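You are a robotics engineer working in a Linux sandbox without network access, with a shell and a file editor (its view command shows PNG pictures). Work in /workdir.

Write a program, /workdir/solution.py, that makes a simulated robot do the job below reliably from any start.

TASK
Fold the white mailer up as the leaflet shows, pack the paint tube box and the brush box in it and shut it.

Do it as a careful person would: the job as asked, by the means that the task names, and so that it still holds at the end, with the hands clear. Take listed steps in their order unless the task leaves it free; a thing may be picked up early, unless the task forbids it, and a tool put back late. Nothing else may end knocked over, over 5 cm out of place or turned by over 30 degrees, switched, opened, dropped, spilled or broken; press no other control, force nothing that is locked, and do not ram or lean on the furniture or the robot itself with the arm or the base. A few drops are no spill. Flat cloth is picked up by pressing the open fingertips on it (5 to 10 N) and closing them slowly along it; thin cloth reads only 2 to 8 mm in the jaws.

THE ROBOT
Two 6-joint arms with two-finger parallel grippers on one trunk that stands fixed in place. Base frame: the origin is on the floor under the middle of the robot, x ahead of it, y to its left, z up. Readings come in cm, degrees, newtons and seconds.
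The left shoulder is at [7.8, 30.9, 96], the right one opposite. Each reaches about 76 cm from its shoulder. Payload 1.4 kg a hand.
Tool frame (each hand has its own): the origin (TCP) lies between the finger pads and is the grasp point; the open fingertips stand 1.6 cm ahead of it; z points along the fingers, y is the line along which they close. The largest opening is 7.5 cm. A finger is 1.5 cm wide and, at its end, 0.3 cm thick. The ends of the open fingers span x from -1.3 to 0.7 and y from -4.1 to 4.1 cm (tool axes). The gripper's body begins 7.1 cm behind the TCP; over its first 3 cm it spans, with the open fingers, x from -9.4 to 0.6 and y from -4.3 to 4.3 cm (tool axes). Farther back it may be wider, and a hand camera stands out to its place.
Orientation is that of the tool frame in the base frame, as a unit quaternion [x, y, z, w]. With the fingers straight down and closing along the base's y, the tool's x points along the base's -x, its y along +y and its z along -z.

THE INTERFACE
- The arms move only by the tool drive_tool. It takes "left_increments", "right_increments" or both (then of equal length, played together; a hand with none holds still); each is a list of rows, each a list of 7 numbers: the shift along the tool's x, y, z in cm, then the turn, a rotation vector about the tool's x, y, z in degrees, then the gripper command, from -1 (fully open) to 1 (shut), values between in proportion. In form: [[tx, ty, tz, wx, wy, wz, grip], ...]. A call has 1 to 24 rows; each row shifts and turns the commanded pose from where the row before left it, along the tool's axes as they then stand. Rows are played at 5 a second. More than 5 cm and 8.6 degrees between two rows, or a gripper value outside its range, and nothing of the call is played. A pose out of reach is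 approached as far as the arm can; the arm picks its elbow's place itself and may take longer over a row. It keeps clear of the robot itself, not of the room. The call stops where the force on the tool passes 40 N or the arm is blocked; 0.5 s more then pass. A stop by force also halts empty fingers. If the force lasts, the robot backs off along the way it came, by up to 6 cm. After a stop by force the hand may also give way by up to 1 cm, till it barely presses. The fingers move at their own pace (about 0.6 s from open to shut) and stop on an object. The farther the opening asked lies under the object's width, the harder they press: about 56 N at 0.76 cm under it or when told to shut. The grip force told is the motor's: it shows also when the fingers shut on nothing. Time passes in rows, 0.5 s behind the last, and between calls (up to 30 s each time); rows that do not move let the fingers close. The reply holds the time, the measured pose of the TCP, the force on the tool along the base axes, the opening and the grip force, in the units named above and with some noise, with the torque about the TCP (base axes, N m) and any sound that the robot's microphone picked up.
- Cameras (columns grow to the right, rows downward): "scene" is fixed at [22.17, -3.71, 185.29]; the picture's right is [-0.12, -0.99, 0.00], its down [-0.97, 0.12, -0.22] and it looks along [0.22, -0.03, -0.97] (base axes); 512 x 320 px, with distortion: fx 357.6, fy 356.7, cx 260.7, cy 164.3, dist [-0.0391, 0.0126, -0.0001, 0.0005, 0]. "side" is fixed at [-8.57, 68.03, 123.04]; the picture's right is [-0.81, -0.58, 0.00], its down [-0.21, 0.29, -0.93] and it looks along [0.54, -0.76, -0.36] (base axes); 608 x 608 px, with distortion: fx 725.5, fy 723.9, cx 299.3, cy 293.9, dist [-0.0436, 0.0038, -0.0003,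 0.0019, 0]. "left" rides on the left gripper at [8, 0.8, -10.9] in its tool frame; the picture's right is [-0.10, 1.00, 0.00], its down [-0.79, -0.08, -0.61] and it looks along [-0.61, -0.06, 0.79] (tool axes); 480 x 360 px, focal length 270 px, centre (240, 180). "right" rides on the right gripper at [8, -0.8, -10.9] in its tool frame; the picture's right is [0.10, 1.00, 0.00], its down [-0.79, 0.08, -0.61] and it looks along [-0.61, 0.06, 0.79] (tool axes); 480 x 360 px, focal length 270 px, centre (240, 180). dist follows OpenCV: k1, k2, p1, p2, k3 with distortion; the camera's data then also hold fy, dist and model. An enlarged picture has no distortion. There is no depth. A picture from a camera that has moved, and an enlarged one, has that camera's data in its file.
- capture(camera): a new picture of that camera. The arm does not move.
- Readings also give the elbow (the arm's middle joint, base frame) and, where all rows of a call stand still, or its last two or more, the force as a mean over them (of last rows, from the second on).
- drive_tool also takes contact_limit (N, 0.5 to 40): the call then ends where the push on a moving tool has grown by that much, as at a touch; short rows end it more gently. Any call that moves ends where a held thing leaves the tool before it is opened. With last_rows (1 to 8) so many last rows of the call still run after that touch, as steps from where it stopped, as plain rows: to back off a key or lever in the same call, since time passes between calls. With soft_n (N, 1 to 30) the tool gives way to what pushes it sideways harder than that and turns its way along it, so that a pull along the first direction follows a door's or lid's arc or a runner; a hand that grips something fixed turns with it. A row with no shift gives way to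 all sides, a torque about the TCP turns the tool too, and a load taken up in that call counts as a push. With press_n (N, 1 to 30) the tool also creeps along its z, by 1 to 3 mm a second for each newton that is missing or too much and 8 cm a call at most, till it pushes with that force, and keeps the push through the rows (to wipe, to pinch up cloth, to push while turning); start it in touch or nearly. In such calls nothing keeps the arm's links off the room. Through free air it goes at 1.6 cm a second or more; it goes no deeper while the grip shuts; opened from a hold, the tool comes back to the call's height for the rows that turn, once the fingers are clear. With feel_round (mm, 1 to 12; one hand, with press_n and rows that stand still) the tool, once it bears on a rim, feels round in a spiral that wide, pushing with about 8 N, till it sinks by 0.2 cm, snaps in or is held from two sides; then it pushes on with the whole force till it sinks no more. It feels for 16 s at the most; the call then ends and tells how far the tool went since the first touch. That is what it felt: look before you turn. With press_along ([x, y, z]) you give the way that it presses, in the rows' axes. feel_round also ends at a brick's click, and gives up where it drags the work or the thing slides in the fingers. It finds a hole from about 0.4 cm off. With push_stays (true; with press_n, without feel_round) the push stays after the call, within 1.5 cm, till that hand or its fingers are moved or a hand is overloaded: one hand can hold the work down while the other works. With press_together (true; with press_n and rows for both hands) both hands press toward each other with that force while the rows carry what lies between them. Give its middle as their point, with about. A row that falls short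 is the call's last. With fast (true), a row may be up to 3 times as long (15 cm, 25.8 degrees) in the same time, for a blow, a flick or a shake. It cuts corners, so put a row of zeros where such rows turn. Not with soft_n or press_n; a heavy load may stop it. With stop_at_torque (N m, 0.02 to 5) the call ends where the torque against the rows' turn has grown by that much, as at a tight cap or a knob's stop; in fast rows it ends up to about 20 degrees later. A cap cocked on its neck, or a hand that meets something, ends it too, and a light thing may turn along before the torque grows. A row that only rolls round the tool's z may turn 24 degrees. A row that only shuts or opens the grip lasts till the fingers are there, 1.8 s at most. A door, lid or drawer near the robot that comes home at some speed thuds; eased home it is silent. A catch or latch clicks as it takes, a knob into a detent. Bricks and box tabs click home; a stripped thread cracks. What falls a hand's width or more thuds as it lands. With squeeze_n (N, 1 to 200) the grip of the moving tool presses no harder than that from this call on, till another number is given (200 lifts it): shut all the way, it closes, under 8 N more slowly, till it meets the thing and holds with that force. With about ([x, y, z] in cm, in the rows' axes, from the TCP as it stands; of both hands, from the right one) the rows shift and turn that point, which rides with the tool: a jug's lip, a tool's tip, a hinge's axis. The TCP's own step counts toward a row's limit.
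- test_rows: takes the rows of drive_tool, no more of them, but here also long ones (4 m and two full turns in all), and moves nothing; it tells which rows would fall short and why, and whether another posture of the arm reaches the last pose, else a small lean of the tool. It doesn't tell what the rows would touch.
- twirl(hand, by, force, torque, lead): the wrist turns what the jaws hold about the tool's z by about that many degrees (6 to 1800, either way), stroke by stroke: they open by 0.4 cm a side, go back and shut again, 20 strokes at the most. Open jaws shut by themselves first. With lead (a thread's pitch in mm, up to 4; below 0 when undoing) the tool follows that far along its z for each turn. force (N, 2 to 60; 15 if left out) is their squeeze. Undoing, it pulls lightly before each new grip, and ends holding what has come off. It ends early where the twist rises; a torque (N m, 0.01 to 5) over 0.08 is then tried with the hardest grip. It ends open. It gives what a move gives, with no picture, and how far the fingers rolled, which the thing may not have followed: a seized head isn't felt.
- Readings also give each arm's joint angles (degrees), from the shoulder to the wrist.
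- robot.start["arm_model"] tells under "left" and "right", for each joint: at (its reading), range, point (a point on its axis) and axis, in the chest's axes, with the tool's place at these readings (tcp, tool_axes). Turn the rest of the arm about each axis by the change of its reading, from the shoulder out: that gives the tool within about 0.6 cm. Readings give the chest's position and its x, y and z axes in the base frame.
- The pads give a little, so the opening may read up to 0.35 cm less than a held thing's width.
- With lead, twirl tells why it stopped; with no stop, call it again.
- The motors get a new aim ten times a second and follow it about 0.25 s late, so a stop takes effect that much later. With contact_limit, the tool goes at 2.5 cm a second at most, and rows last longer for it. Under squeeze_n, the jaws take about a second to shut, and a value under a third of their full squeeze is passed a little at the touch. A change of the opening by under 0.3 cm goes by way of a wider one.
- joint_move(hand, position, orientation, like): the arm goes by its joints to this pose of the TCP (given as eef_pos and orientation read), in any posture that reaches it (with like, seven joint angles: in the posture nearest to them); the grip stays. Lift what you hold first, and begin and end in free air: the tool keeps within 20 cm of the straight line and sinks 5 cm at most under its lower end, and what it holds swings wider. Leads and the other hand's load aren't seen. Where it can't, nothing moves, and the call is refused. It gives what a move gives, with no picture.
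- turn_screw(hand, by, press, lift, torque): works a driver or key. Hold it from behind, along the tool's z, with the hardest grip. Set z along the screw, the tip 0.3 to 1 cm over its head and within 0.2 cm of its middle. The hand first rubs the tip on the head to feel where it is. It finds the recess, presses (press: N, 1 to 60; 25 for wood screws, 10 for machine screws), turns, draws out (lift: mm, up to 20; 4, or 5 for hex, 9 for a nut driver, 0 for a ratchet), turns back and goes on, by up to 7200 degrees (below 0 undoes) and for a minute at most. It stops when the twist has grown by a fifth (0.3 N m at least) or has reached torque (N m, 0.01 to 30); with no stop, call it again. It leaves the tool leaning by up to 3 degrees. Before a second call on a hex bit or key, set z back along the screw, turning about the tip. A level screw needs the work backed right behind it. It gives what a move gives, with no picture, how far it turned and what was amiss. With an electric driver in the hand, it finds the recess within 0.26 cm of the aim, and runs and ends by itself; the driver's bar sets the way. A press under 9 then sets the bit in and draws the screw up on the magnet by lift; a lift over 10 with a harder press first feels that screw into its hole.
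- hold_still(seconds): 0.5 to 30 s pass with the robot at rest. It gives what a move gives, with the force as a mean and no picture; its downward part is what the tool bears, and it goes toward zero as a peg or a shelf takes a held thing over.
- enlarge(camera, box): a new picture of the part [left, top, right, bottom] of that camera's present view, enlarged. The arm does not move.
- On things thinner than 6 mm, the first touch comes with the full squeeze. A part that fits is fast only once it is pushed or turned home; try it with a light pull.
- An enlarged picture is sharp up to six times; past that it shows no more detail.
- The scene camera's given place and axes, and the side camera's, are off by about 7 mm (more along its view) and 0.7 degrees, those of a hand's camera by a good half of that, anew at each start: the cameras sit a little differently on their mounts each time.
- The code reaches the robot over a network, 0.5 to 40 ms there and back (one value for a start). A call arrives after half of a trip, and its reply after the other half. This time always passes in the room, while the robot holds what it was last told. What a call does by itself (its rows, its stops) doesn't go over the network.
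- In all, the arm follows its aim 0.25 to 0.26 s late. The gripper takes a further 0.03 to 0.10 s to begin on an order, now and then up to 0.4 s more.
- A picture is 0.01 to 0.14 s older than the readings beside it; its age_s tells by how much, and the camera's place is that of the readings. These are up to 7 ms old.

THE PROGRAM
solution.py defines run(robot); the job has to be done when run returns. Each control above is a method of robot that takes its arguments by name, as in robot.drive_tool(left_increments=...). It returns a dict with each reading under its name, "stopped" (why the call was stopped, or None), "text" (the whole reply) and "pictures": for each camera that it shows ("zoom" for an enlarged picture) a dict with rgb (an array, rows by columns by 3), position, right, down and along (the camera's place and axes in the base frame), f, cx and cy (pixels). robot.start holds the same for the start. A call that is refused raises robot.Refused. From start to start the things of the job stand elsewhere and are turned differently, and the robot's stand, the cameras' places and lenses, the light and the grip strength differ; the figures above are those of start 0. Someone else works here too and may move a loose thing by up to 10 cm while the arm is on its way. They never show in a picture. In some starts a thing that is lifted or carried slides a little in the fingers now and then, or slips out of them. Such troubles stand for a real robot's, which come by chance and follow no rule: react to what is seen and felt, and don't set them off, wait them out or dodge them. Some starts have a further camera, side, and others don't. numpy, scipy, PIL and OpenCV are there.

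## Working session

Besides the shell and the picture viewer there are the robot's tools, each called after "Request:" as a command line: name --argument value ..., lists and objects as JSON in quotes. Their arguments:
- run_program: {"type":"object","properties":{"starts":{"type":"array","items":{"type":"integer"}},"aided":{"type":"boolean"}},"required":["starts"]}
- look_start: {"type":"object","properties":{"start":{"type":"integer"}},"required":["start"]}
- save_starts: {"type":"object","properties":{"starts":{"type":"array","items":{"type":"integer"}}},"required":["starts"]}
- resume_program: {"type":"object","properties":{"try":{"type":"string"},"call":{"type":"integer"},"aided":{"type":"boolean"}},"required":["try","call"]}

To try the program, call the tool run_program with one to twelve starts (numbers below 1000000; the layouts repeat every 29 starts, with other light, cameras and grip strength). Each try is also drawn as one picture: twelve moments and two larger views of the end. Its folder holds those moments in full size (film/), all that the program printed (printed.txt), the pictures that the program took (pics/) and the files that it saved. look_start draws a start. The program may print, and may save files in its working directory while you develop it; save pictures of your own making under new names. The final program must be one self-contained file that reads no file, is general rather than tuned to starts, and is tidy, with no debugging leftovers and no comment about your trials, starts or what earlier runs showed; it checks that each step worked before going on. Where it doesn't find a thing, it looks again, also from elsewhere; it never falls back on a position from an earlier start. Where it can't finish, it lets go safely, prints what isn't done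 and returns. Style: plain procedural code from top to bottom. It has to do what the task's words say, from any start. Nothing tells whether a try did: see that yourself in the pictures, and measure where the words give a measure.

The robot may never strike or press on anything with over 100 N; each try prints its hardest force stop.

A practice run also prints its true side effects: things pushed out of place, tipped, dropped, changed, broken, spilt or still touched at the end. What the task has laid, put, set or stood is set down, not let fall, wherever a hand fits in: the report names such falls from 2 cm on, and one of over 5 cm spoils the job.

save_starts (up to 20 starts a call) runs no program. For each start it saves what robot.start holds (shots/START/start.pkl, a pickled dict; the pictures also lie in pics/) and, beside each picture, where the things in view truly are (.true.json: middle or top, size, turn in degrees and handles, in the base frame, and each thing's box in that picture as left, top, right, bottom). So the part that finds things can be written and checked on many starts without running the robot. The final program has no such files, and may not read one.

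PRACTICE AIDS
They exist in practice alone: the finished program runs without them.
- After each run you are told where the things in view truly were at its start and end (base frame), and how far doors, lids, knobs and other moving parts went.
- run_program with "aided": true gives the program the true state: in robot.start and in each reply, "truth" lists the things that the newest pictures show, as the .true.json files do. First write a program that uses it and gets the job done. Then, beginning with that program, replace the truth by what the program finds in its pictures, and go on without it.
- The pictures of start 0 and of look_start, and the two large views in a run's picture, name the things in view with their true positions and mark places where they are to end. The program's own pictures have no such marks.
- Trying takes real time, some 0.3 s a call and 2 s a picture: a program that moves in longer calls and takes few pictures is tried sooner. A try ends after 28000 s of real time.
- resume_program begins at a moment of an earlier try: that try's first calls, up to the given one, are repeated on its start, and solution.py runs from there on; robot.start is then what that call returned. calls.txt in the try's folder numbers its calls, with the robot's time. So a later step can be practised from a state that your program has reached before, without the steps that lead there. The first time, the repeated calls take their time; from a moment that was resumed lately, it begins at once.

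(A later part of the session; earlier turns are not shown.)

```bash
cd /workdir; cat fin/d_motion.py; cat fin/z_dev.py
```

```text
# ---------------------------------------------------------------- moving
# A target is (place of the fingers' end, tool axes, jaw opening, force to exert) in the base frame;
# a part that is None or left out stays as it was.

OPEN, SHUT = 7.5, 0.0
STIFFNESS = np.array([80, 80, 80, 10, 10, 10.0])  # of the joints, in N m a radian
LAG_UP = np.array([.29, .58, .52, .42, .38, .42])  # how far each joint trails a rising command
LAG_DOWN = np.array([.29, .95, .55, .42, .4, .38])
BULK = np.array([[9, 0, -12], [.6, 4.3, -8], [.6, -4.3, -8], [-9.4, 4.3, -8], [-9.4, -4.3, -8],
                 [-4.45, 0, -13], [-4.45, 0, -17]])  # camera, gripper body and wrist in the tool frame


def to_box(p):
    return (p - S['box'][0]) @ S['box'][1]


def pose_in_box(pose):
    return to_box(pose[0]), S['box'][1].T @ pose[1]


def tip_of(hand):
    return to_box(now(hand)[0])


def target(tip, R=None, gap=None, force=None):
    """A target given in the box frame."""
    origin, axes = S['box']
    return origin + axes @ tip, None if R is None else axes @ R, gap, None if force is None else axes @ force


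def jaws_to(gap):
    return None, None, gap


def turned(goal, point, turn, shift=ZERO):
    """A target turned about a point and shifted, all in the box frame."""
    origin, axes = S['box']
    centre, Q = origin + axes @ point, rot(axes @ turn)
    return centre + Q @ (goal[0] - centre) + axes @ shift, Q @ goal[1], *goal[2:]


def shifted(goal, *shift):
    return turned(goal, ZERO, ZERO, shift)


def backed_off(goal, distance, gap=None):
    return goal[0] - distance * goal[1][:, 2], goal[1], goal[2] if gap is None else gap, ZERO


def room(hand, goal):
    """About how many cm a target leaves to the end of the arm's reach and to the trunk."""
    tip, R = goal[:2]
    q, margin = joints_for(hand, tip, R)
    bulk, forearm = tip + (BULK - TIP) @ R.T, links(hand, q)[0][2] - shoulder(hand)
    off_trunk = np.hypot(np.maximum(bulk[:, 0] - 13, 0), np.maximum(np.abs(bulk[:, 2] - 90.5) - 1.5, 0))
    off_shoulder = np.hypot(*forearm[:2]) + 1.4 * max(forearm[2] + 4, 0) - 16.8
    return min(margin / 3, off_shoulder, *(off_trunk - [2, 0, 0, 0, 0, 3.5, 3.5]))


def eased(hand, goal):
    """The target, leant just enough toward or from the shoulder to leave room."""
    axis = np.cross(unit((goal[0] - shoulder(hand)) * [1, 1, 0]), UP)
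    goals = [(goal[0], rot(axis * lean) @ goal[1], *goal[2:]) for lean in sorted(range(-30, 46, 3), key=abs)]
    return max(goals, key=lambda each: min(room(hand, each), 2.5))


def resync(hand):
    """Take the measured pose for the commanded one, as the robot does after a stop."""
    S[hand].update(command=reading(hand), aim=now(hand), q=joints(hand), lead=np.zeros(6), force=ZERO)


def jacobian(hand, q):
    """Metres that the fingers' end moves for a radian of each joint, a row a joint."""
    tips = np.array([true_pose(hand, q + d, np.zeros(12))[0] for d in np.eye(7, 6, -1) * .01])
    return (tips[1:] - tips[0]) / np.radians(.01) / 100


def waypoints(plan, step, turn, rows):
    """Cut the hands' lists of targets into equally many small steps."""
    ways = {hand: [(*S[hand]['aim'], S[hand]['gap'], S[hand]['force'])] for hand in plan}
    for k in range(max(map(len, plan.values()))):
        legs, count = {}, rows
        for hand, goals in plan.items():
            start = ways[hand][-1]
            goal = [a if b is None else b for a, b in zip(start, (*goals[min(k, len(goals) - 1)], None, None, None))]
            shift, swing, push = goal[0] - start[0], rvec(start[1].T @ goal[1]), goal[3] - start[3]
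            needed = max(np.linalg.norm(shift) / step + np.linalg.norm(push) / 3, np.linalg.norm(swing) / turn)
            legs[hand], count = (start, shift, swing, goal[2], push), max(count, int(np.ceil(needed - 1e-6)))
        for hand, ((tip, R, _, force), shift, swing, gap, push) in legs.items():
            ways[hand] += [(tip + shift * f, R @ rot(swing * f), gap, force + push * f)
                           for f in np.arange(1, count + 1) / count]
    return {hand: way[1:] for hand, way in ways.items()}


def commands(hand, way):
    """What to command so that the soft, trailing joints follow a way and exert its forces."""
    arm = dict(S[hand])
    poses = [(*arm['command'], arm['gap'])]
    arm.update(lead=np.clip(arm['lead'] + arm['q'] - joints(hand), -LAG_DOWN, LAG_UP), q=joints(hand))
    for tip, R, gap, force in way:
        q, margin = joints_for(hand, tip, R)
        if margin < -25:
            raise RuntimeError(f'the {hand} hand cannot reach its place')
        lead = np.clip(arm['lead'] + 6 * (q - arm['q']), -LAG_DOWN, LAG_UP)
        poses.append((*forward(hand, q + lead + np.degrees(jacobian(hand, q) @ force / STIFFNESS)), gap))
        arm.update(q=q, lead=lead, command=poses[-1][:2], aim=(tip, R), gap=gap, force=force)
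    S[hand] = arm
    return poses


def next_rows(poses, start, first, slow):
    """One call's rows from the start poses through the poses from first on, and the pose each row leads to."""
    rows, index, start = {hand: [] for hand in poses}, [], dict(start)
    for i in range(first, min(map(len, poses.values()))):
        moves = {hand: ((each[i][0] - start[hand][0]) @ start[hand][1], rvec(start[hand][1].T @ each[i][1]))
                 for hand, each in poses.items()}
        count = 1 + int(max(max(np.linalg.norm(t) / 4.9, np.linalg.norm(w) / 8.5) for t, w in moves.values()))
        count = min(24, 4 * count) if slow and not index else count
        if index and len(index) + count > 24:
            break
        for hand, (t, w) in moves.items():
            grip = np.clip(1 - 2 * poses[hand][i][2] / OPEN, -1, 1)
            rows[hand] += [np.r_[rot(-w * k / count) @ t / count, w / count, grip].tolist() for k in range(count)]
            start[hand] = poses[hand][i]
        index += [i] * count
    return rows, index


def go(plan, step=2.5, turn=6, rows=1, hold=0, **options):
    """Move hands together through their targets, in steps of at most so many cm and degrees and at least
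    so many rows a target, then hold for some rows. One stop is followed up slowly. Returns what was heard."""
    plan = {hand: goals if isinstance(goals, list) else [goals] for hand, goals in plan.items()}
    ways = waypoints(plan, step, turn, rows)
    poses = {hand: commands(hand, way + way[-1:] * hold) for hand, way in ways.items()}
    start, count = {hand: each[0] for hand, each in poses.items()}, min(map(len, poses.values()))
    first, stopped, heard = 1, False, ''
    while first < count:
        batch, index = next_rows(poses, start, first, stopped)
        reply = S['last'] = S['robot'].drive_tool(**{hand + '_increments': batch[hand] for hand in batch}, **options)
        first, heard = index[-1] + 1, heard + reply['text']
        start = {hand: each[index[-1]] for hand, each in poses.items()}
        S['upset'] = S['upset'] or bool(reply['stopped']) or 'out of reach' in reply['text']
        if reply['stopped']:
            row = re.search(r'row (\d+)', reply['stopped'])
            if stopped or not row:
                for hand in HANDS:
                    resync(hand)
                break
            first, stopped = index[min(int(row[1]), len(index)) - 1], True
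            start = {hand: reading(hand) for hand in HANDS}
            poses = {hand: poses.get(hand, [(*S[hand]['command'], S[hand]['gap'])] * count) for hand in HANDS}
        elif 'out of reach' in reply['text']:
            for hand in plan:
                settle(hand)
            break
    return heard


def settle(hand):
    """Bring the commanded pose back to the hand after it fell short."""
    pose = reading(hand)
    try:
        S['last'] = S['robot'].joint_move(hand=hand, position=pose[0].tolist(),
                                          orientation=list(S['last'][hand + '_orientation']))
    except S['robot'].Refused:
        pass
    resync(hand)
    S[hand]['command'] = pose


def realign(hand):
    """After an upset the commanded pose is known only roughly; a hand in free air shows where it lies."""
    arm = S[hand]
    (p, R), (aim, Q) = reading(hand), forward(hand, arm['q'])
    free = not arm['force'].any() and (arm['gap'] > SHUT or jaws(hand) < .1)
    if S['upset'] and free and (np.linalg.norm(p - aim) > .45 or np.linalg.norm(rvec(R @ Q.T)) > 1.5):
        arm.update(command=(arm['command'][0] + p - aim, R @ Q.T @ arm['command'][1]), q=joints(hand), aim=now(hand))


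def insist(hand, up):
    """Add force till a loaded hand is at its aim or over it. Returns that force in the box frame."""
    up, added = S['box'][1] @ up, ZERO
    for _ in range(2):
        error = S[hand]['aim'][0] - now(hand)[0]
        error -= up * min(0, up @ error)
        if np.linalg.norm(error) < .4:
            break
        J = jacobian(hand, S[hand]['q'])
        wanted = added + np.linalg.solve(100 * J.T @ (J / STIFFNESS[:, None]) + .12 * np.eye(3), .75 * error)
        wanted *= min(1, 5 / np.linalg.norm(wanted))
        go({hand: (None, None, None, S[hand]['force'] + wanted - added)}, rows=2)
        added = wanted
    return added @ S['box'][1]


def wait(seconds):
    """Keep still while bent card sets or springs back."""
    S['last'] = S['robot'].hold_still(seconds=seconds)




# ================================================================ development logging (not part of the final program)
import builtins, pickle, sys, traceback, time
np.set_printoptions(precision=1,suppress=True,linewidth=200)
DEV={'n':0,'truth':[],'said':0}
TN={'front wall':'front','back wall':'back','lid':'lid','tuck flap':'tuck'}
for _w in HANDS:
    for _a,_b in (('front ear',)*2,('back ear',)*2,('outer wall','outer'),('wall top','top'),('inner wall','inner'),('lid wing','wing')): TN[_w+' '+_a]=_w+' '+_b
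def _short(k): return k.replace('left ','L').replace('right ','R').replace('front ear','fe').replace('back ear','be').replace('outer','out').replace('inner','in')
def log(*a): builtins.print(*a,file=open('log.txt','a')); trace('#',*a)
def trace(*a): builtins.print(*a,file=open('trace.txt','a'))
def say(*a):
    log(*a)
    if DEV['said']<8: DEV['said']+=1; builtins.print(' '.join(map(str,a))[:90])
def _where():
    f=sys._getframe(); out=[]
    while f:
        if f.f_code.co_filename==run.__code__.co_filename and f.f_code.co_firstlineno<_where.__code__.co_firstlineno-20 and f.f_code.co_name not in ('go','run','capture','close_up','measure','<genexpr>'): out.append('%s:%d'%(f.f_code.co_name,f.f_lineno-f.f_code.co_firstlineno))
        f=f.f_back
    return out[0] if out else '?'
def _tang(): return {TN[t['name'][13:]]:t['now'] for t in DEV['truth'] if t['name'][13:] in TN and 'now' in t}
def _tbox():
    t=[t for t in DEV['truth'] if t['name']=='white mailer']
    return t[0] if t else None
def _tstr():
    t=_tbox(); return ' '.join('%s=%.0f'%(_short(k),v) for k,v in sorted(_tang().items()) if abs(v)>=(2.5 if 'grip' in S else .7))+(' @%s %s y%d t%d'%(*t['centre'][:2],t['yaw']+90,t['tilt']) if t else '')
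class _Proxy:
    def __init__(s,robot): s.r=robot; s.start=robot.start; s.Refused=robot.Refused
    def __getattr__(s,name):
        def call(**kw):
            DEV['n']+=1; r=getattr(s.r,name)(**kw)
            if name in ('capture','enlarge'): DEV['truth']=list({t['name']:t for t in DEV['truth']+r.get('truth',[])}.values())
            else: DEV['truth']=r.get('truth',[])
            odd=[l for l in r['text'].split('\n') if not l.startswith(('clock','left_','right_','chest','truth','left joints allow','right joints allow','stops so far'))]
            if odd and name not in ('capture','enlarge'): (log if 'click' in odd[0] or 'held thing' in odd[0] else say)(DEV['n'],_where(),'TEXT',[o[:110] for o in odd])
            return r
        return call
_go,_measure,_run,_item_in,_learn_arms,_best_fit,_fold_flap,_in_tray,_offset,_forked=go,measure,run,item_in,learn_arms,best_fit,fold_flap,in_tray,offset_in_hand,forked
def go(*a,**k):
    r=_go(*a,**k); L=S['last']
    if 'box' in S: trace(DEV['n'],_where(),*['%s %s e%s F%s g%.2f'%(h[0],tip_of(h),(now(h)[0]-S[h]['aim'][0])@S['box'][1],(L[h+'_wrist_force']@S['box'][1]).round().astype(int),jaws(h)) for h in HANDS],'|',_tstr())
    return r
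def _pack(v): return {k:(cv2.imencode('.png',x)[1] if k=='rgb' else x) for k,x in v.items() if k not in ('index','red','blue','green','free')}
def _dump(tag,views,**k):
    pickle.dump(dict(k,tag=tag,views=[_pack(v) for v in views],truth=DEV['truth'],S={a:b for a,b in S.items() if a not in ('robot','overview','last')}),open('d%03d_%s.pkl'%(DEV['n'],tag.replace(':','')),'wb'))
def best_fit(views,poses,guesses,free):
    _dump(_where(),views,guesses=guesses,free=free); DEV['fit']=r=_best_fit(views,poses,guesses,free); return r
def measure(*free,**k):
    before=S['box']; r=_measure(*free,**k); o,R=S['box']; t=_tbox(); T=_tang()
    log(DEV['n'],_where(),'sc %.0f/%.0f'%(DEV['fit'][0],DEV['fit'][3]),'moved',(o-before[0])[:2],'e',(o-t['centre'])[:2] if t else o[:2],'%.1f'%(rvec(R)[2]-(t['yaw']+90 if t else 0)),*['%s %.0f(%s)'%(_short(f),S['angles'][f],'%.0f'%T[f] if f in T else '?') for f in free],'|',_tstr())
    return r
def item_in(view,hand):
    r=_item_in(view,hand); t=[t for t in DEV['truth'] if t['name']==ITEMS[hand]['name']]; _dump('item',[view],hand=hand)
    log(DEV['n'],_where(),'item',hand[0],view['camera'],r and (r[0],round(r[1]),r[2]),t and (t[0]['centre'],t[0]['yaw'],t[0]['tilt'])); return r
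def learn_arms(views,pose):
    _dump('calib',views); r=_learn_arms(views,pose); t=_tbox(); log('calib',r[1],r[0][0],'%.1f'%rvec(r[0][1])[2],_tstr(),*[S[h]['mount'] for h in HANDS],{k:round(float(v),3) for k,v in S['tints'].items()}); return r
def fold_flap(*a,**k):
    r=_fold_flap(*a,**k)
    if not r: say(DEV['n'],'FLAP MISSED',_where())
    return r
def in_tray(views,hand):
    r=_in_tray(views,hand); log('in tray',r,[(t['name'],to_box(np.array(t['centre'])),t.get('tilt')) for t in DEV['truth'] if t['name'].endswith('box')]); return r
def offset_in_hand(view,hand):
    r=_offset(view,hand); log('in hand',r,[(np.array(t['centre'])-now(hand)[0])@S['box'][1] for t in DEV['truth'] if t['name']==ITEMS[hand]['name']]); return r
_pit=place_in_tray
def place_in_tray(view,hand):
    r=_pit(view,hand); m=_tbox(); log('placed',hand[0],r,S['items'][hand][2],[(np.array(t['centre'])-m['centre'])@rot([0,0,m['yaw']+90]) for t in DEV['truth'] if m and t['name']==ITEMS[hand]['name']]); return r
def forked():
    r=_forked(); trace('forked',np.array(r)); return r
def _staged(name,f):
    def g():
        if DEV.get('over'): return
        try: f()
        except Exception: log(traceback.format_exc()); raise
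        log('== %s at call %d, t=%.0f'%(f.__name__,DEV['n'],S['last']['clock'])); DEV['over']=name==UNTIL
    return name,g
STEPS=[_staged(*s) for s in STEPS]
def run(robot):
    DEV['truth']=robot.start.get('truth',[]); _run(_Proxy(robot))
```

```bash
cd /workdir; grep -nE "fold_tuck|lower_lid|forked|hold_rim|bears" runs/078_start118/trace.txt | sed -E 's/ (Lbe|Lfe|Rbe|Rfe|Lin|Rin|Lout|Rout|Ltop|Rtop)=[0-9-]+//g' | cut -c1-260 | head -36; echo; grep -E "fold_tuck|fold_wings|calib|shut_lid" runs/078_start118/log.txt | sed -E 's/ (Lbe|Lfe|Rbe|Rfe|Lin|Rin|Lout|Rout|Ltop|Rtop)=[0-9-]+//g' | cut -c1-220
```

```text
256:294 fold_tuck:2 l [-1.2 11.2  7.9] e[-0.2 -0.   0.1] F[1 1 1] g0.94 r [ 5.6 -5.4 19.5] e[ 0.1 -0.   0.1] F[ 2  1 -1] g5.04 | back=86 front=80 Lwing=92 Rwing=93 @41.7 7.1 y-6 t0
257:# 297 fold_tuck:3 sc 182/0 moved [ 0.2 -0.3] e [-1.  -0.4] -0.8 lid -3(-2) back 87(86) Lwing 93(92) Rwing 92(93) | back=86 front=80 Lwing=92 Rwing=93 @41.7 7.1 y-6 t0
258:298 bears:1 l [-1.6  8.2  4.7] e[-0.6 -0.  -0.2] F[-1  1  6] g0.95 r [ 5.3 -5.2 19.5] e[ 0.1 -0.1  0. ] F[2 1 1] g5.04 | back=86 front=80 Lwing=92 Rwing=93 @41.7 7.1 y-6 t0
259:299 bears:1 l [-1.6  8.3  4.5] e[-0.6  0.1 -0.3] F[-2  2  9] g0.96 r [ 5.3 -5.2 19.5] e[ 0.1 -0.1  0. ] F[1 1 1] g5.04 | back=86 front=80 Lwing=92 Rwing=93 @41.7 7.1 y-6 t0
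260:300 fold_tuck:7 l [-1.6  8.3  4.5] e[-0.6  0.1 -0.3] F[0 0 8] g0.96 r [ 5.9 -2.  15.8] e[ 0.2 -0.   0.1] F[-3 -1  0] g5.04 | back=86 front=80 Lwing=92 Rwing=93 @41.7 7.1 y-6 t0
261:301 fold_tuck:8 l [-1.6  8.3  4.5] e[-0.6  0.1 -0.3] F[-1 -1  8] g0.96 r [ 5.7 -2.  15.8] e[0.  0.  0.1] F[-2 -1  0] g0.18 | back=86 front=80 Lwing=92 Rwing=93 @41.7 7.1 y-6 t0
262:302 fold_tuck:9 l [-1.6  8.3  4.5] e[-0.6  0.1 -0.3] F[-1  0  9] g0.96 r [ 7.3 -2.2 12.3] e[-0.1 -0.2 -0.2] F[-1 -2  6] g0.18 | back=80 front=80 Lwing=92 lid=-27 Rwing=93 tuck=113 @41.9 7.0 y-5 t0
263:303 fold_tuck:12 l [-1.6  8.3  4.5] e[-0.6  0.1 -0.3] F[0 1 8] g0.96 r [ 2.1 -2.5 15.1] e[ 0.6 -0.5  0.6] F[1 0 0] g0.18 | back=86 front=80 Lwing=92 lid=3 Rwing=93 tuck=65 @41.5 7.0 y-7 t1
264:304 fold_tuck:14 l [-1.6  8.3  4.5] e[-0.6  0.1 -0.3] F[-2  0  8] g0.96 r [-2.5 -9.1 19.9] e[-0.  -0.   0.3] F[ 1  2 -1] g3.03 | back=86 front=80 Lwing=92 Rwing=93 tuck=58 @41.5 7.0 y-7 t0
265:# 307 fold_tuck:17 sc 206/0 moved [-0.3 -0.1] e [-1.1 -0.4] -1.0 lid 2(2) back 85(86) | back=86 front=80 Lwing=92 Rwing=93 tuck=58 @41.5 7.0 y-7 t0
266:# == fold_tuck at call 307, t=459
267:308 lower_lid:4 l [-1.5  8.4  4.5] e[-0.6  0.  -0.3] F[0 0 8] g0.96 r [ 6.7  3.3 16. ] e[ 0.5 -0.   1. ] F[-2 -2  1] g4.93 | back=91 front=80 Lwing=92 lid=8 Rwing=93 tuck=62 @41.5 7.0 y-7 t0
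268:309 lower_lid:7 l [-1.5  8.4  4.5] e[-0.6  0.  -0.3] F[0 0 8] g0.96 r [ 2.   3.6 12.3] e[2.1 0.2 0.5] F[3 2 2] g3.72 | back=92 front=80 Lwing=92 lid=30 Rwing=93 tuck=58 @41.5 7.0 y-7 t0
269:forked [  5.4 107.9]
270:310 lower_lid:19 l [-1.5  8.3  4.5] e[-0.6  0.  -0.3] F[0 0 6] g0.96 r [ 1.3  2.8 10.9] e[ 0.4 -0.6 -1.1] F[1 1 2] g3.21 | back=92 front=80 Lwing=92 lid=39 Rwing=93 tuck=57 @41.5 7.0 y-7 t0
271:forked [ 16.9 124.6]
272:311 lower_lid:19 l [-1.5  8.3  4.5] e[-0.6  0.  -0.3] F[-1  1  8] g0.96 r [ 0.2  2.7 10.4] e[ 0.7 -0.6 -0.7] F[1 2 2] g3.23 | back=92 front=80 Lwing=92 lid=50 Rwing=93 tuck=57 @41.5 7.0 y-7 t0
273:forked [ 27.  122.6]
274:312 lower_lid:19 l [-1.5  8.3  4.5] e[-0.6  0.  -0.3] F[0 1 7] g0.96 r [-0.6  2.7  9.8] e[ 0.8 -0.7 -0.4] F[1 2 2] g3.22 | back=92 front=80 Lwing=92 lid=60 Rwing=93 tuck=57 @41.5 7.0 y-7 t0
275:forked [ 35.4 121.3]
276:313 lower_lid:19 l [-1.5  8.3  4.5] e[-0.6  0.  -0.3] F[-1  1  7] g0.96 r [-1.4  2.6  9. ] e[ 0.8 -0.7 -0.4] F[1 2 2] g3.22 | back=92 front=80 Lwing=92 lid=70 Rwing=93 tuck=57 @41.5 7.0 y-7 t0
277:forked [ 44.9 120.7]
278:314 lower_lid:19 l [-1.5  8.3  4.5] e[-0.6  0.  -0.3] F[0 1 8] g0.96 r [-1.9  2.6  8. ] e[ 0.8 -0.8 -0.2] F[-1  0  3] g3.22 | back=92 front=80 Lwing=92 lid=80 Rwing=93 tuck=52 @41.5 7.0 y-7 t0
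279:forked [ 54.2 120.3]
280:315 lower_lid:19 l [-1.5  8.3  4.5] e[-0.6  0.  -0.3] F[-1  2  7] g0.96 r [-2.   2.9  7.8] e[ 1.2 -0.5  0.8] F[-1 -2  4] g3.22 | back=92 front=80 Lwing=92 lid=82 Rwing=93 tuck=41 @41.5 7.0 y-7 t0
281:forked [ 54.4 123.5]
282:316 lower_lid:19 l [-1.5  8.3  4.5] e[-0.6  0.  -0.3] F[-1  0  8] g0.96 r [-2.1  2.9  7.8] e[ 1.1 -0.4  0.8] F[-1 -2  6] g3.20 | back=92 front=80 Lwing=92 lid=82 Rwing=93 tuck=40 @41.5 7.0 y-7 t0
283:forked [ 55.1 122.6]
284:317 lower_lid:19 l [-1.5  8.3  4.5] e[-0.6  0.  -0.3] F[-1  2  8] g0.96 r [-2.2  3.1  7.7] e[ 1.1 -0.2  1.5] F[-1 -2  7] g3.19 | back=92 front=80 Lwing=92 lid=84 Rwing=93 tuck=32 @41.5 7.0 y-7 t0
285:forked [ 56.3 123.8]
286:318 lower_lid:20 l [-1.5  8.3  4.5] e[-0.6  0.  -0.3] F[-1  1  8] g0.96 r [-4.4  2.3  6.3] e[ 0.5 -0.6 -0.4] F[-1 -1  5] g5.57 | back=92 front=80 Lwing=92 lid=83 Rwing=93 tuck=37 @41.5 7.0 y-7 t0
298:336 bears:1 l [-1.7  8.3  4.7] e[-0.7  0.  -0.2] F[-1  3  6] g0.93 r [ -2.4 -15.9  19.2] e[ 0.2 -0.1  0.2] F[-1 -1 -1] g7.48 | back=92 front=92 Lwing=92 lid=51 Rwing=93 tuck=54 @41.7 6.9 y-3 t0
299:337 bears:1 l [-1.7  8.4  4.6] e[-0.7  0.2 -0.3] F[0 2 8] g0.94 r [ -2.4 -15.9  19.2] e[ 0.3 -0.1  0.2] F[0 0 0] g7.48 | back=92 front=92 Lwing=92 lid=51 Rwing=93 tuck=54 @41.7 6.9 y-3 t0
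300:338 lower_lid:4 l [-1.7  8.4  4.6] e[-0.7  0.2 -0.3] F[0 1 8] g0.94 r [-3.1  3.2 11.2] e[-0.  -0.2  0.2] F[-2 -1  0] g4.89 | back=92 front=92 Lwing=92 lid=51 Rwing=93 tuck=54 @41.7 6.9 y-3 t0
301:339 lower_lid:7 l [-1.7  8.4  4.6] e[-0.7  0.1 -0.3] F[0 1 9] g0.98 r [ 0.2  3.  10.6] e[ 2.5 -0.3  0.8] F[1 1 0] g3.79 | back=91 front=92 Lwing=92 lid=54 Rwing=93 tuck=55 @41.7 6.9 y-3 t0
302:forked [ 22.2 119.5]

calib 3 [47.5  7.5 74. ] -21.5  @48.6 7.9 y-21 t0 [-0.5 -0.1  0.2] [-0.6  0.2  0.4] {'scene': 0.036, 'left': 0.038, 'right': 0.044}
== calibrate at call 11, t=12
245 fold_wings:8 sc 256/0 moved [-0.  -0.1] e [-1.2 -0.5] -0.4 lid -1(1) back 87(?) | @39.9 0.7 y1 t0
251 fold_wings:18 sc 194/0 moved [-0.3  0.1] e [-1.1 -0.5] -0.6 lid 0(1) back 86(86) Rwing 0(1) | back=86 front=80 @39.6 0.7 y1 t0
267 fold_wings:22 sc 168/0 moved [-0.3  0.2] e [-1.1 -0.4] -0.7 Rwing 98(93) lid 0(0) | back=86 Rwing=93 @39.3 0.8 y0 t0
273 fold_wings:8 sc 229/0 moved [ 0. -0.] e [-1.1 -0.4] -0.8 lid 0(0) back 86(?) | Rwing=93 @39.3 0.8 y0 t0
279 fold_wings:18 sc 185/0 moved [ 0.1 -0. ] e [-1.1 -0.4] -0.5 lid 1(0) back 85(86) Lwing 0(1) | back=86 front=80 Rwing=93 @39.4 0.8 y0 t1
290 fold_wings:22 sc 182/0 moved [-0.3 -0.1] e [-1.1 -0.4] -0.1 Lwing 98(92) lid 0(-1) | back=86 Lwing=92 Rwing=93 @39.1 0.7 y1 t0
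== fold_wings at call 293, t=441
297 fold_tuck:3 sc 182/0 moved [ 0.2 -0.3] e [-1.  -0.4] -0.8 lid -3(-2) back 87(86) Lwing 93(92) Rwing 92(93) | back=86 front=80 Lwing=92 Rwing=93 @41.7 7.1 y-6 t0
307 fold_tuck:17 sc 206/0 moved [-0.3 -0.1] e [-1.1 -0.4] -1.0 lid 2(2) back 85(86) | back=86 front=80 Lwing=92 Rwing=93 tuck=58 @41.5 7.0 y-7 t0
== fold_tuck at call 307, t=459
324 shut_lid:16 sc 64/0 moved [-0.2 -0.2] e [-1.3 -0.6] -1.0 | back=92 front=80 Lwing=92 lid=84 Rwing=93 tuck=33 @41.5 7.0 y-7 t0
334 shut_lid:24 sc 284/0 moved [ 0.6 -0. ] e [-1.  -0.5] -1.2 lid 52(?) tuck 56(54) front 92(?) | Lwing=92 Rwing=93 tuck=54 @41.7 6.9 y-3 t0
352 shut_lid:16 sc 46/6 moved [-0.6  0. ] e [-1.6 -0.5] -1.6 | back=92 front=92 Lwing=92 lid=86 Rwing=93 tuck=46 @41.7 6.9 y-3 t0
362 shut_lid:24 sc 289/0 moved [ 0.7 -0.2] e [-1.  -0.5] -1.2 lid 53(?) tuck 55(54) front 92(?) | Lwing=92 Rwing=93 tuck=54 @41.9 6.8 y1 t0
380 shut_lid:16 sc 58/2 moved [-0.5 -0. ] e [-1.6 -0.4] -1.7 | back=92 front=92 Lwing=92 lid=86 Rwing=93 tuck=46 @41.9 6.7 y1 t0
390 shut_lid:24 sc 282/0 moved [ 0.6 -0.1] e [-1.  -0.5] -1.1 lid 53(?) tuck 55(53) front 92(?) | Lwing=92 Rwing=93 tuck=53 @42.0 6.7 y4 t0
408 shut_lid:16 sc 59/2 moved [-0.6 -0.1] e [-1.6 -0.5] -1.5 | back=92 front=92 Lwing=92 lid=86 Rwing=92 tuck=46 @42.0 6.6 y4 t0
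418 shut_lid:24 sc 281/0 moved [ 0.5 -0. ] e [-1.  -0.5] -1.1 lid 53(?) tuck 54(54) front 92(?) | Lwing=92 Rwing=92 tuck=54 @42.0 6.6 y7 t0
436 shut_lid:16 sc 56/2 moved [-0.5 -0. ] e [-1.5 -0.5] -1.6 | back=92 front=92 Lwing=92 lid=86 Rwing=92 tuck=47 @42.0 6.5 y7 t0
446 shut_lid:24 sc 277/0 moved [ 0.4 -0. ] e [-1.  -0.5] -0.7 lid 53(?) tuck 54(54) front 92(?) | Lwing=92 Rwing=92 tuck=54 @41.9 6.5 y9 t0
  File "solution.py", line 1865, in shut_lid
```

```bash
cd /workdir; cat fin/e_look.py; cat fin/b_model.py
```

```text
# ---------------------------------------------------------------- looking

STANCES = ((28, 22), (30, 36), (24, 14))  # x and |y| of places high above the table


def stance(hand, k=0):
    x, y = STANCES[k]
    return np.array([x, y * SIDE[hand], 97.0]), pointing(0, 0, 180), OPEN, ZERO


def capture(camera):
    S['last'] = reply = {**S['last'], **S['robot'].capture(camera=camera)}
    return as_view(camera, reply['pictures'][camera])


def close_up(point, radius):
    """An enlarged view of the scene camera round a point of the box frame."""
    (x, y), depth = project(S['overview'], target(point)[0])
    rows, columns = S['overview']['index'].shape
    reach = np.array([columns / rows, 1]) * radius * S['overview']['f'] / depth
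    box = np.clip([[x, y] - reach, [x, y] + reach], 0, [columns, rows]).astype(int).ravel().tolist()
    S['last'] = reply = {**S['last'], **S['robot'].enlarge(camera='scene', box=box)}
    return as_view('scene', reply['pictures']['zoom'])


def set_box(x, y, yaw):
    S['box'] = np.array([x, y, TABLE]), rot(yaw * UP)


def expect(angles):
    S['angles'].update(angles)


def find_blank(view):
    """The flat blank's pose in a view of the scene camera; the arms make way if it doesn't show."""
    for k in range(len(STANCES) + 1):
        view = seated(view)
        learn_tint([view])
        pose = sweep(tinted(view), (np.array([44, 0, TABLE]), np.eye(3)), {}, 26, 60, 1)
        spread = [1, 1, 0, 0, 0, 3] + [0] * len(HINGES)
        pose, _, _, matched, bare = fit([tinted(view)], pose, {}, spread, [[0, 0, 1, 0, 0, 0]])
        if matched > 45 + 4 * bare:
            return pose
        if k < len(STANCES):
            go({hand: stance(hand, k) for hand in HANDS}, step=4, turn=8)
            view = capture('scene')
    raise RuntimeError('the mailer is not to be seen')


def calibrate():
    """Find the blank and use it as a pattern to learn the errors of the arms and the cameras."""
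    view = S['overview']
    for attempt in range(3):
        S['box'] = find_blank(view)
        S.setdefault('home', S['box'][0])
        go({hand: stance(hand) for hand in HANDS}, step=4, turn=8)
        views = []
        for v, w, azimuth, tilt, x_azimuth in ((11.5, 9, 90, 15, 130), (12, 6.5, 70, 28, 80), (14, 7, 90, 40, 150)):
            go({hand: eased(hand, (target([0, v * s, w])[0], pointing(-azimuth * s, tilt, x_azimuth * s), OPEN))
                for hand, s in SIDE.items()}, step=3.5, turn=8)
            view = view if views else close_up([6, 0, 0], 24)
            views += [capture(hand) for hand in HANDS]
        for own in (views[::2], views[1::2]):
            learn_mount(own)
            learn_tint([seated(each) for each in own])
        S['box'], agreeing = learn_arms(views, S['box'])
        for hand in HANDS:
            S[hand]['aim'] = true_pose(hand, S[hand]['q'])
        if agreeing >= 3 - attempt // 2:
            S['scene error'] = fit([tinted(seated(view))], S['box'], {}, np.zeros(6 + len(HINGES)),
                                   [[1, 1, 1, .7, .7, .7]])[2][0]
            S['edge'] = min(table_edge(tinted(seated(S['overview']))), S['home'][0] - 6)
            return
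        go({hand: stance(hand) for hand in HANDS}, step=4, turn=8)
        for hand in HANDS:
            S[hand].update(errors=np.zeros(12), aim=true_pose(hand, S[hand]['q'], np.zeros(12)))
        view = capture('scene')
    raise RuntimeError('the hand cameras do not agree on the mailer')


def best_fit(views, poses, guesses, free):
    """The best fit from some poses and guesses of the angles: score, pose, angles and length on bare table."""
    fits = []
    for (i, pose), (k, guess) in product(enumerate(poses), enumerate(guesses)):
        angles = {**S['angles'], **guess}
        loose = [name.endswith(('outer', 'top', 'inner')) and angles.get(name, 0) < 45 for name in HINGES]
        spread = [8 if name in free else 5 if flat else 2.5 for name, flat in zip(HINGES, loose)]
        play = [[.15] * 3 + [.5] * 3 if view['camera'] in HANDS else [.05] * 3 + [.02] * 3 for view in views]
        pose, angles, _, matched, bare = fit(views, pose, angles, [.6, .6, .15, 1.2, 1.2, 1.5] + spread, play)
        fits.append((matched - 3 * bare - 10 * (i > 0) - 4 * (k > 0), pose, angles, bare))
    return max(fits, key=lambda each: each[0])


def measure(*free, guesses=({},)):
    """Find the mailer's place and the angles of some hinges anew. Returns the views."""
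    before = S['box']
    for hand in HANDS:
        realign(hand)
    for reach in (0, 14, 24):
        if reach:
            whole = tinted(seated(capture('scene')))
            S['box'] = sweep(whole, before, S['angles'], reach, 3 * reach, 1)
        views = [tinted(seated(view)) for view in (close_up([3, 0, 3], 17), capture(LEFT), capture(RIGHT))]
        score, pose, angles, bare = best_fit(views, [S['box'], sweep(views[0], S['box'], S['angles'], 4, 9, .5)],
                                             guesses, free)
        if score > 12 and bare < 10 + score / 10:
            break
    else:
        S['box'] = before
        raise RuntimeError('the mailer is not to be seen as it should be')
    set_box(*pose[0][:2], atan(pose[1][1, 0], pose[1][0, 0]))
    expect({name: angles[name] for name in free})
    if S['holder']:
        retake()
    return views


def retake():
    """Note where along the mailer the holding hand now has it."""
    (tip, R), (old, Q) = pose_in_box(now(S['holder'])), S['grip']
    turn = atan(np.cross(Q[:, 1], R[:, 1])[2], Q[:2, 1] @ R[:2, 1])
    S['grip'] = np.array([old[0] if holds_lid() else tip[0], tip[1], old[2]]), rot(turn * UP) @ Q


def holds_lid():
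    return S['grip'][0][2] > 8


def search_item(hand):
    """Look for a hand's item from above, from one place after another."""
    for k in range(len(STANCES)):
        go({hand: stance(hand, k)}, step=4, turn=8, squeeze_n=200)
        for camera in ('scene', hand):
            found = item_in(seated(capture(camera)), hand)
            if found:
                return found
    raise RuntimeError(f'the {ITEMS[hand]["name"]} is not to be seen')


# ---------------------------------------------------------------- the mailer as hinged panels

HALF = 0.15  # half the card's thickness


def mirrored(outline):
    return [(u, -v) for u, v in outline[::-1]]


def make_panels():
    """name: (parent, point on the hinge, hinge axis, outline on the flat blank, anticlockwise)."""
    panels = {}
    for name, parent, u, way, half in (
            ('floor', None, 0, 0, [(4.4, 8.3), (-4.4, 8.3)]),
            ('front', 'floor', -4.4, 1, [(-4.4, 8), (-9.27, 8), (-9.27, 1.08), (-8.5, .8), (-8.2, .2)]),
            ('back', 'floor', 4.4, -1, [(9.3, 8), (4.4, 8)]),
            ('lid', 'back', 9.3, -1, [(17.8, 7.27), (9.3, 7.27)]),
            ('tuck', 'lid', 17.8, -1, [(22.05, 4.6), (21.9, 5.4), (21.4, 6.1), (20.7, 6.6), (19.9, 6.73),
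                                       (17.8, 6.73)])):
        panels[name] = (parent, np.array([u, 0, 0.0]), np.array([0, way, 0.0]), np.array(half + mirrored(half)))
    ear = [(9.02, 8), (8.95, 9.45), (7.5, 11.95), (5.15, 11.95), (4.75, 11.55), (4.75, 8)]
    for hand, s in SIDE.items():
        for name, parent, outline in (
                ('front ear', 'front', [(-u, v) for u, v in ear[::-1]]),
                ('back ear', 'back', ear),
                ('outer', 'floor', [(4.4, 8.3), (4.53, 9), (4.53, 13.25), (-4.53, 13.25), (-4.53, 9), (-4.4, 8.3)]),
                ('top', hand + ' outer', [(4.12, 13.25), (4.1, 13.9), (-4.1, 13.9), (-4.12, 13.25)]),
                ('inner', hand + ' top', [(4.1, 13.9), (3.8, 18.55), (1.1, 18.55), (.85, 18.85), (-.85, 18.85),
                                          (-1.1, 18.55), (-3.8, 18.55), (-4.1, 13.9)]),
                ('wing', 'lid', [(17.05, 7.27), (15.7, 11.2), (13.1, 11.2), (12.1, 10.6), (11.2, 9.95),
                                 (10.5, 9.25), (9.95, 8.5), (9.62, 7.75), (9.55, 7.27)])):
            panels[f'{hand} {name}'] = (parent, np.array([0, s * outline[0][1], 0]), np.array([s, 0, 0.0]),
                                        np.array(outline if s > 0 else mirrored(outline)))
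    return panels


PANELS = make_panels()
HINGES = list(PANELS)[1:]


def place(angles):
    """Each panel's (R, t), taking points of the flat blank to the box frame."""
    poses = {'floor': (np.eye(3), HALF * UP)}
    for name in HINGES:
        parent, point, axis, _ = PANELS[name]
        R, t = poses[parent]
        turn = rot(axis * angles.get(name, 0))
        poses[name] = (R @ turn, t + R @ (point - turn @ point))
    return poses


def rim_samples(outline, half, step=0.4):
    """Points along both faces' rims of a slab, with the outward and the face's direction at each."""
    rows = []
    for a, b in zip(outline, np.roll(outline, -1, 0)):
        count = max(1, int(np.linalg.norm(b - a) / step))
        du, dv = unit(b - a)
        rows += [[(*(a + (b - a) * (k + .5) / count), face * half), (dv, -du, 0), (0, 0, face)]
                 for k in range(count) for face in (1, -1)]
    return np.array(rows, float)


def slab_faces(outline, half):
    top, bottom = (np.c_[outline, np.full(len(outline), w)] for w in (half, -half))
    return [top, bottom, *np.stack([top, np.roll(top, 1, 0), np.roll(bottom, 1, 0), bottom], 1)]


def hangs_on(name, hinge):
    return name is not None and (name == hinge or hangs_on(PANELS[name][0], hinge))


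RIMS = {name: rim_samples(panel[3], HALF) for name, panel in PANELS.items()}
FACES = {name: slab_faces(panel[3], HALF) for name, panel in PANELS.items()}
MOVED_BY = np.array([[hangs_on(name, hinge) for hinge in HINGES] for name in PANELS for _ in RIMS[name]])


def mailer(pose, angles):
    """The mailer in the base frame: rim samples, faces, and each hinge's point and axis."""
    origin, axes = pose
    poses = {name: (axes @ R, origin + axes @ t) for name, (R, t) in place(angles).items()}
    rims = np.vstack([RIMS[name] @ R.T + [t, ZERO, ZERO] for name, (R, t) in poses.items()])
    faces = [face @ R.T + t for name, (R, t) in poses.items() for face in FACES[name]]
    hinges = np.array([(R @ PANELS[name][1] + t, R @ PANELS[name][2]) for name, (R, t) in poses.items()])
    return rims, faces, hinges[1:]
```

```bash
cd /workdir; for d in runs/078_* runs/075_*; do echo $d; grep -E "fold_tuck:17|lower_lid:(4|7) " $d/trace.txt | head -3 | sed -E 's/ (Lbe|Lfe|Rbe|Rfe|Lin|Rin|Lout|Rout|Ltop|Rtop|Lwing|Rwing|front)=[0-9-]+//g; s/ l \[.*\] g[0-9.]+ r / r /' | cut -c1-160; done
```

```text
runs/078_start118
# 307 fold_tuck:17 sc 206/0 moved [-0.3 -0.1] e [-1.1 -0.4] -1.0 lid 2(2) back 85(86) | back=86 tuck=58 @41.5 7.0 y-7 t0
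308 lower_lid:4 r [ 6.7  3.3 16. ] e[ 0.5 -0.   1. ] F[-2 -2  1] g4.93 | back=91 lid=8 tuck=62 @41.5 7.0 y-7 t0
309 lower_lid:7 r [ 2.   3.6 12.3] e[2.1 0.2 0.5] F[3 2 2] g3.72 | back=92 lid=30 tuck=58 @41.5 7.0 y-7 t0
runs/078_start122
# 319 fold_tuck:17 sc 202/1 moved [-0.1 -0.1] e [0.  0.1] 0.3 lid 0(2) back 82(82) | back=82 tuck=60 @40.7 6.3 y-8 t0
320 lower_lid:4 r [ 6.7  2.6 14.6] e[-0.4 -0.8 -0.5] F[-1 -2 -1] g4.92 | back=82 lid=6 tuck=62 @40.7 6.3 y-8 t0
321 lower_lid:7 r [ 1.3  3.3 12.3] e[ 1.4 -0.1  0.4] F[2 0 3] g3.77 | back=86 lid=16 tuck=105 @40.7 6.3 y-8 t0
runs/078_start123
# 327 fold_tuck:17 sc 209/1 moved [-0.1 -0.1] e [-0.7 -0.1] -0.7 lid 14(2) back 79(87) | back=87 tuck=58 @41.5 7.1 y-4 t0
328 lower_lid:4 r [ 5.   3.  15.6] e[-0.4 -0.3  0.8] F[-1 -2  2] g4.92 | back=87 lid=9 tuck=72 @41.5 7.1 y-4 t0
329 lower_lid:7 r [ 0.8  3.2 11.4] e[ 1.  -0.1 -0.4] F[2 1 2] g3.80 | back=89 lid=9 tuck=89 @41.5 7.1 y-4 t0
runs/078_start124
# 332 fold_tuck:17 sc 192/0 moved [-0.1 -0.1] e [-0.7 -0.2] -0.4 lid 1(2) back 84(83) | back=83 tuck=58 @40.9 6.8 y-7 t0
333 lower_lid:4 r [ 7.1  3.4 16.1] e[0.4 0.  1.1] F[-1 -1  3] g4.90 | back=83 lid=11 tuck=64 @40.9 6.8 y-7 t0
334 lower_lid:7 r [ 1.5  3.7 12.3] e[1.6 0.3 0.5] F[1 3 3] g3.78 | back=87 lid=17 tuck=101 @40.9 6.8 y-7 t0
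runs/078_start127
# 341 fold_tuck:17 sc 200/0 moved [-0.1  0. ] e [-0.5  0.3] 0.5 lid 6(3) back 83(86) | back=86 lid=3 tuck=57 @40.3 6.3 y-7 t0
342 lower_lid:4 r [ 5.9  3.4 15.1] e[ 0.1 -0.   0.2] F[1 1 0] g4.90 | back=86 lid=3 tuck=57 @40.3 6.3 y-7 t0
343 lower_lid:7 r [ 0.8  3.1 12.1] e[ 1.  -0.3  0.2] F[1 2 2] g3.83 | back=92 lid=18 tuck=91 @40.3 6.3 y-7 t0
runs/078_start128
# 305 fold_tuck:17 sc 187/1 moved [-0.1 -0. ] e [ 1.  -0.1] -0.3 lid 2(0) back 89(89) | back=89 tuck=56 @39.0 6.9 y-7 t0
306 lower_lid:4 r [ 4.9  3.3 14.9] e[-0.1 -0.1 -0. ] F[-3 -1  0] g4.87 | back=89 tuck=56 @39.0 6.9 y-7 t0
307 lower_lid:7 r [ 0.6  3.3 11.9] e[ 0.8 -0.   0. ] F[1 1 3] g3.83 | back=92 lid=17 tuck=95 @39.0 6.9 y-7 t0
runs/078_start129
# 300 fold_tuck:17 sc 194/0 moved [-0.2  0.2] e [-0.9 -0. ] 0.6 lid 2(2) back 86(86) | back=86 tuck=58 @40.9 7.0 y-9 t1
301 lower_lid:4 r [ 5.9  3.3 14.8] e[-0.  -0.1 -0.2] F[-3 -1  0] g4.92 | back=86 tuck=58 @41.0 7.0 y-9 t2
302 lower_lid:7 r [ 1.3  3.4 12.5] e[1.4 0.1 0.6] F[1 1 3] g3.84 | back=86 lid=19 tuck=95 @41.0 7.0 y-8 t1
runs/078_start130
# 311 fold_tuck:17 sc 182/0 moved [-0.  -0.1] e [ 0.5 -0.4] -0.4 lid 4(4) back 90(90) | back=90 lid=4 tuck=55 @39.4 7.1 y-7 t0
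312 lower_lid:4 r [ 4.2  3.2 14.9] e[ 0.  -0.1  0.1] F[-4 -3  0] g4.92 | back=90 lid=4 tuck=55 @39.4 7.0 y-7 t0
313 lower_lid:7 r [ 0.9  3.2 12.1] e[ 1.  -0.1  0.2] F[1 0 2] g3.81 | back=92 lid=18 tuck=94 @39.4 7.0 y-7 t0
runs/078_start131
# 309 fold_tuck:17 sc 238/0 moved [ 0. -0.] e [-0.1  0.5] 0.7 lid 5(5) back 86(86) | back=86 lid=5 tuck=56 @40.4 6.3 y-8 t0
310 lower_lid:4 r [ 5.3  3.3 15. ] e[ 0.1 -0.   0.1] F[-2 -2 -1] g4.88 | back=86 lid=5 tuck=56 @40.4 6.3 y-8 t0
311 lower_lid:7 r [ 0.6  3.2 11.9] e[ 0.7 -0.2  0.1] F[0 1 3] g3.82 | back=91 lid=19 tuck=95 @40.4 6.3 y-8 t0
runs/078_start133
# 301 fold_tuck:17 sc 218/0 moved [-0.1  0. ] e [0.1 0.3] -0.3 lid 3(2) back 90(92) | back=92 tuck=54 @40.0 6.6 y-7 t0
302 lower_lid:4 r [ 4.4  3.5 15. ] e[0.1 0.2 0.2] F[0 0 0] g4.90 | back=92 tuck=54 @40.1 6.5 y-7 t0
303 lower_lid:7 r [ 0.9  3.5 12.4] e[1.1 0.2 0.5] F[2 1 3] g3.78 | back=92 lid=13 tuck=93 @40.1 6.5 y-7 t0
runs/078_start134
# 314 fold_tuck:17 sc 217/1 moved [-0.3 -0. ] e [0.1 0. ] 0.6 lid 6(3) back 88(91) | back=91 lid=3 tuck=56 @39.9 6.4 y-7 t0
315 lower_lid:4 r [ 3.9  3.4 14.8] e[-0.3  0.  -0. ] F[ 0 -1  0] g4.91 | back=91 lid=3 tuck=56 @39.9 6.3 y-7 t0
316 lower_lid:7 r [ 0.9  3.4 12. ] e[1.  0.  0.2] F[1 0 3] g3.81 | back=92 lid=16 tuck=92 @39.9 6.3 y-7 t0
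runs/078_start135
# 317 fold_tuck:17 sc 202/0 moved [-0. -0.] e [-0.7  0.6] -0.2 lid 4(4) back 91(92) | back=92 lid=4 tuck=54 @40.9 6.2 y-7 t0
318 lower_lid:4 r [ 4.   3.2 15.1] e[-0.1 -0.1  0.3] F[ 0 -1  0] g4.89 | back=92 lid=4 tuck=54 @40.9 6.2 y-7 t0
319 lower_lid:7 r [ 0.7  3.1 12.2] e[ 0.8 -0.2  0.4] F[2 2 3] g3.87 | back=92 lid=16 tuck=95 @40.9 6.2 y-7 t0
runs/075_start103
318 lower_lid:4 r [ 5.6  3.4 15.2] e[-0.2  0.1  0.2] F[-3 -2  0] g4.89 | back=86 lid=2 tuck=56 @39.8 6.9 y-8 t0
319 lower_lid:7 r [ 1.   3.4 12.2] e[1.1 0.  0.4] F[1 1 3] g3.76 | back=89 lid=17 tuck=93 @39.8 6.9 y-8 t0
runs/075_start60
runs/075_start76
329 lower_lid:4 r [ 5.4  3.4 15.1] e[-0.   0.1  0.2] F[ 1 -1  1] g4.90 | back=85 lid=4 tuck=56 @40.1 6.7 y-7 t0
330 lower_lid:7 r [ 0.7  3.1 11.8] e[ 0.8 -0.3 -0. ] F[1 2 3] g3.77 | back=92 lid=19 tuck=92 @40.1 6.7 y-7 t0
runs/075_start87
315 lower_lid:4 r [ 4.5  3.2 15.1] e[ 0.1 -0.2  0.2] F[-3 -2  0] g4.91 | back=92 tuck=55 @40.5 6.6 y-7 t0
316 lower_lid:7 r [ 0.8  3.1 12.2] e[ 1.  -0.2  0.4] F[1 1 3] g3.81 | back=92 lid=17 tuck=94 @40.5 6.6 y-7 t0
runs/075_start88
299 lower_lid:4 r [ 5.5  3.2 14.9] e[ 0.  -0.1 -0. ] F[-1  0  0] g4.89 | back=86 lid=4 tuck=57 @40.1 6.5 y-7 t0
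300 lower_lid:7 r [ 0.7  3.1 11.9] e[ 0.9 -0.2  0.1] F[1 1 3] g3.75 | back=92 lid=18 tuck=98 @40.1 6.5 y-7 t0
runs/075_start91
317 lower_lid:4 r [ 6.3  2.8 15.5] e[-1.  -0.6  0.5] F[ 0  0 -1] g4.89 | back=81 tuck=57 @40.2 6.5 y-8 t0
318 lower_lid:7 r [-0.8  2.2 10.5] e[-0.7 -1.1 -1.3] F[-2 -3  2] g3.83 | back=92 lid=38 tuck=85 @40.2 6.4 y-8 t0
runs/075_start92
303 lower_lid:4 r [ 5.3  3.3 15.4] e[-0.  -0.1  0.4] F[0 0 0] g4.89 | back=87 tuck=56 @39.8 6.6 y-6 t0
304 lower_lid:7 r [ 0.8  3.2 12. ] e[ 0.9 -0.2  0.2] F[1 0 3] g3.84 | back=91 lid=16 tuck=95 @39.8 6.6 y-7 t0
runs/075_start93
307 lower_lid:4 r [ 5.8  3.4 14.9] e[-0.1  0.1 -0.1] F[-2 -1  0] g4.88 | back=85 tuck=58 @40.3 6.3 y-8 t0
308 lower_lid:7 r [ 0.9  3.5 12.1] e[1.  0.1 0.3] F[0 0 2] g3.74 | back=88 lid=18 tuck=100 @40.3 6.3 y-8 t0
runs/075_start94
runs/075_start95
315 lower_lid:4 r [ 5.8  3.3 15.2] e[ 0.2 -0.1  0.2] F[-4 -1  0] g4.90 | back=86 lid=5 tuck=57 @40.7 7.0 y-7 t0
316 lower_lid:7 r [ 0.6  3.3 12.1] e[ 0.7 -0.   0.2] F[1 1 3] g3.81 | back=92 lid=20 tuck=94 @40.7 7.0 y-7 t0
runs/075_start96
313 lower_lid:4 r [ 4.9  3.5 15.5] e[0.1 0.1 0.5] F[-3 -1  0] g4.90 | back=90 tuck=55 @40.0 6.2 y-8 t0
314 lower_lid:7 r [ 0.9  3.2 12.2] e[ 1.  -0.2  0.3] F[1 0 3] g3.81 | back=92 lid=16 tuck=93 @40.0 6.2 y-8 t0
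runs/075_start97
322 lower_lid:4 r [ 4.9  3.  14.6] e[-0.2 -0.3 -0.3] F[-4 -2 -1] g4.90 | back=87 lid=6 tuck=56 @40.0 7.2 y-6 t0
323 lower_lid:7 r [ 0.9  3.2 12.1] e[ 1.  -0.2  0.2] F[ 0 -1  3] g3.80 | back=91 lid=18 tuck=99 @40.0 7.2 y-6 t0
```

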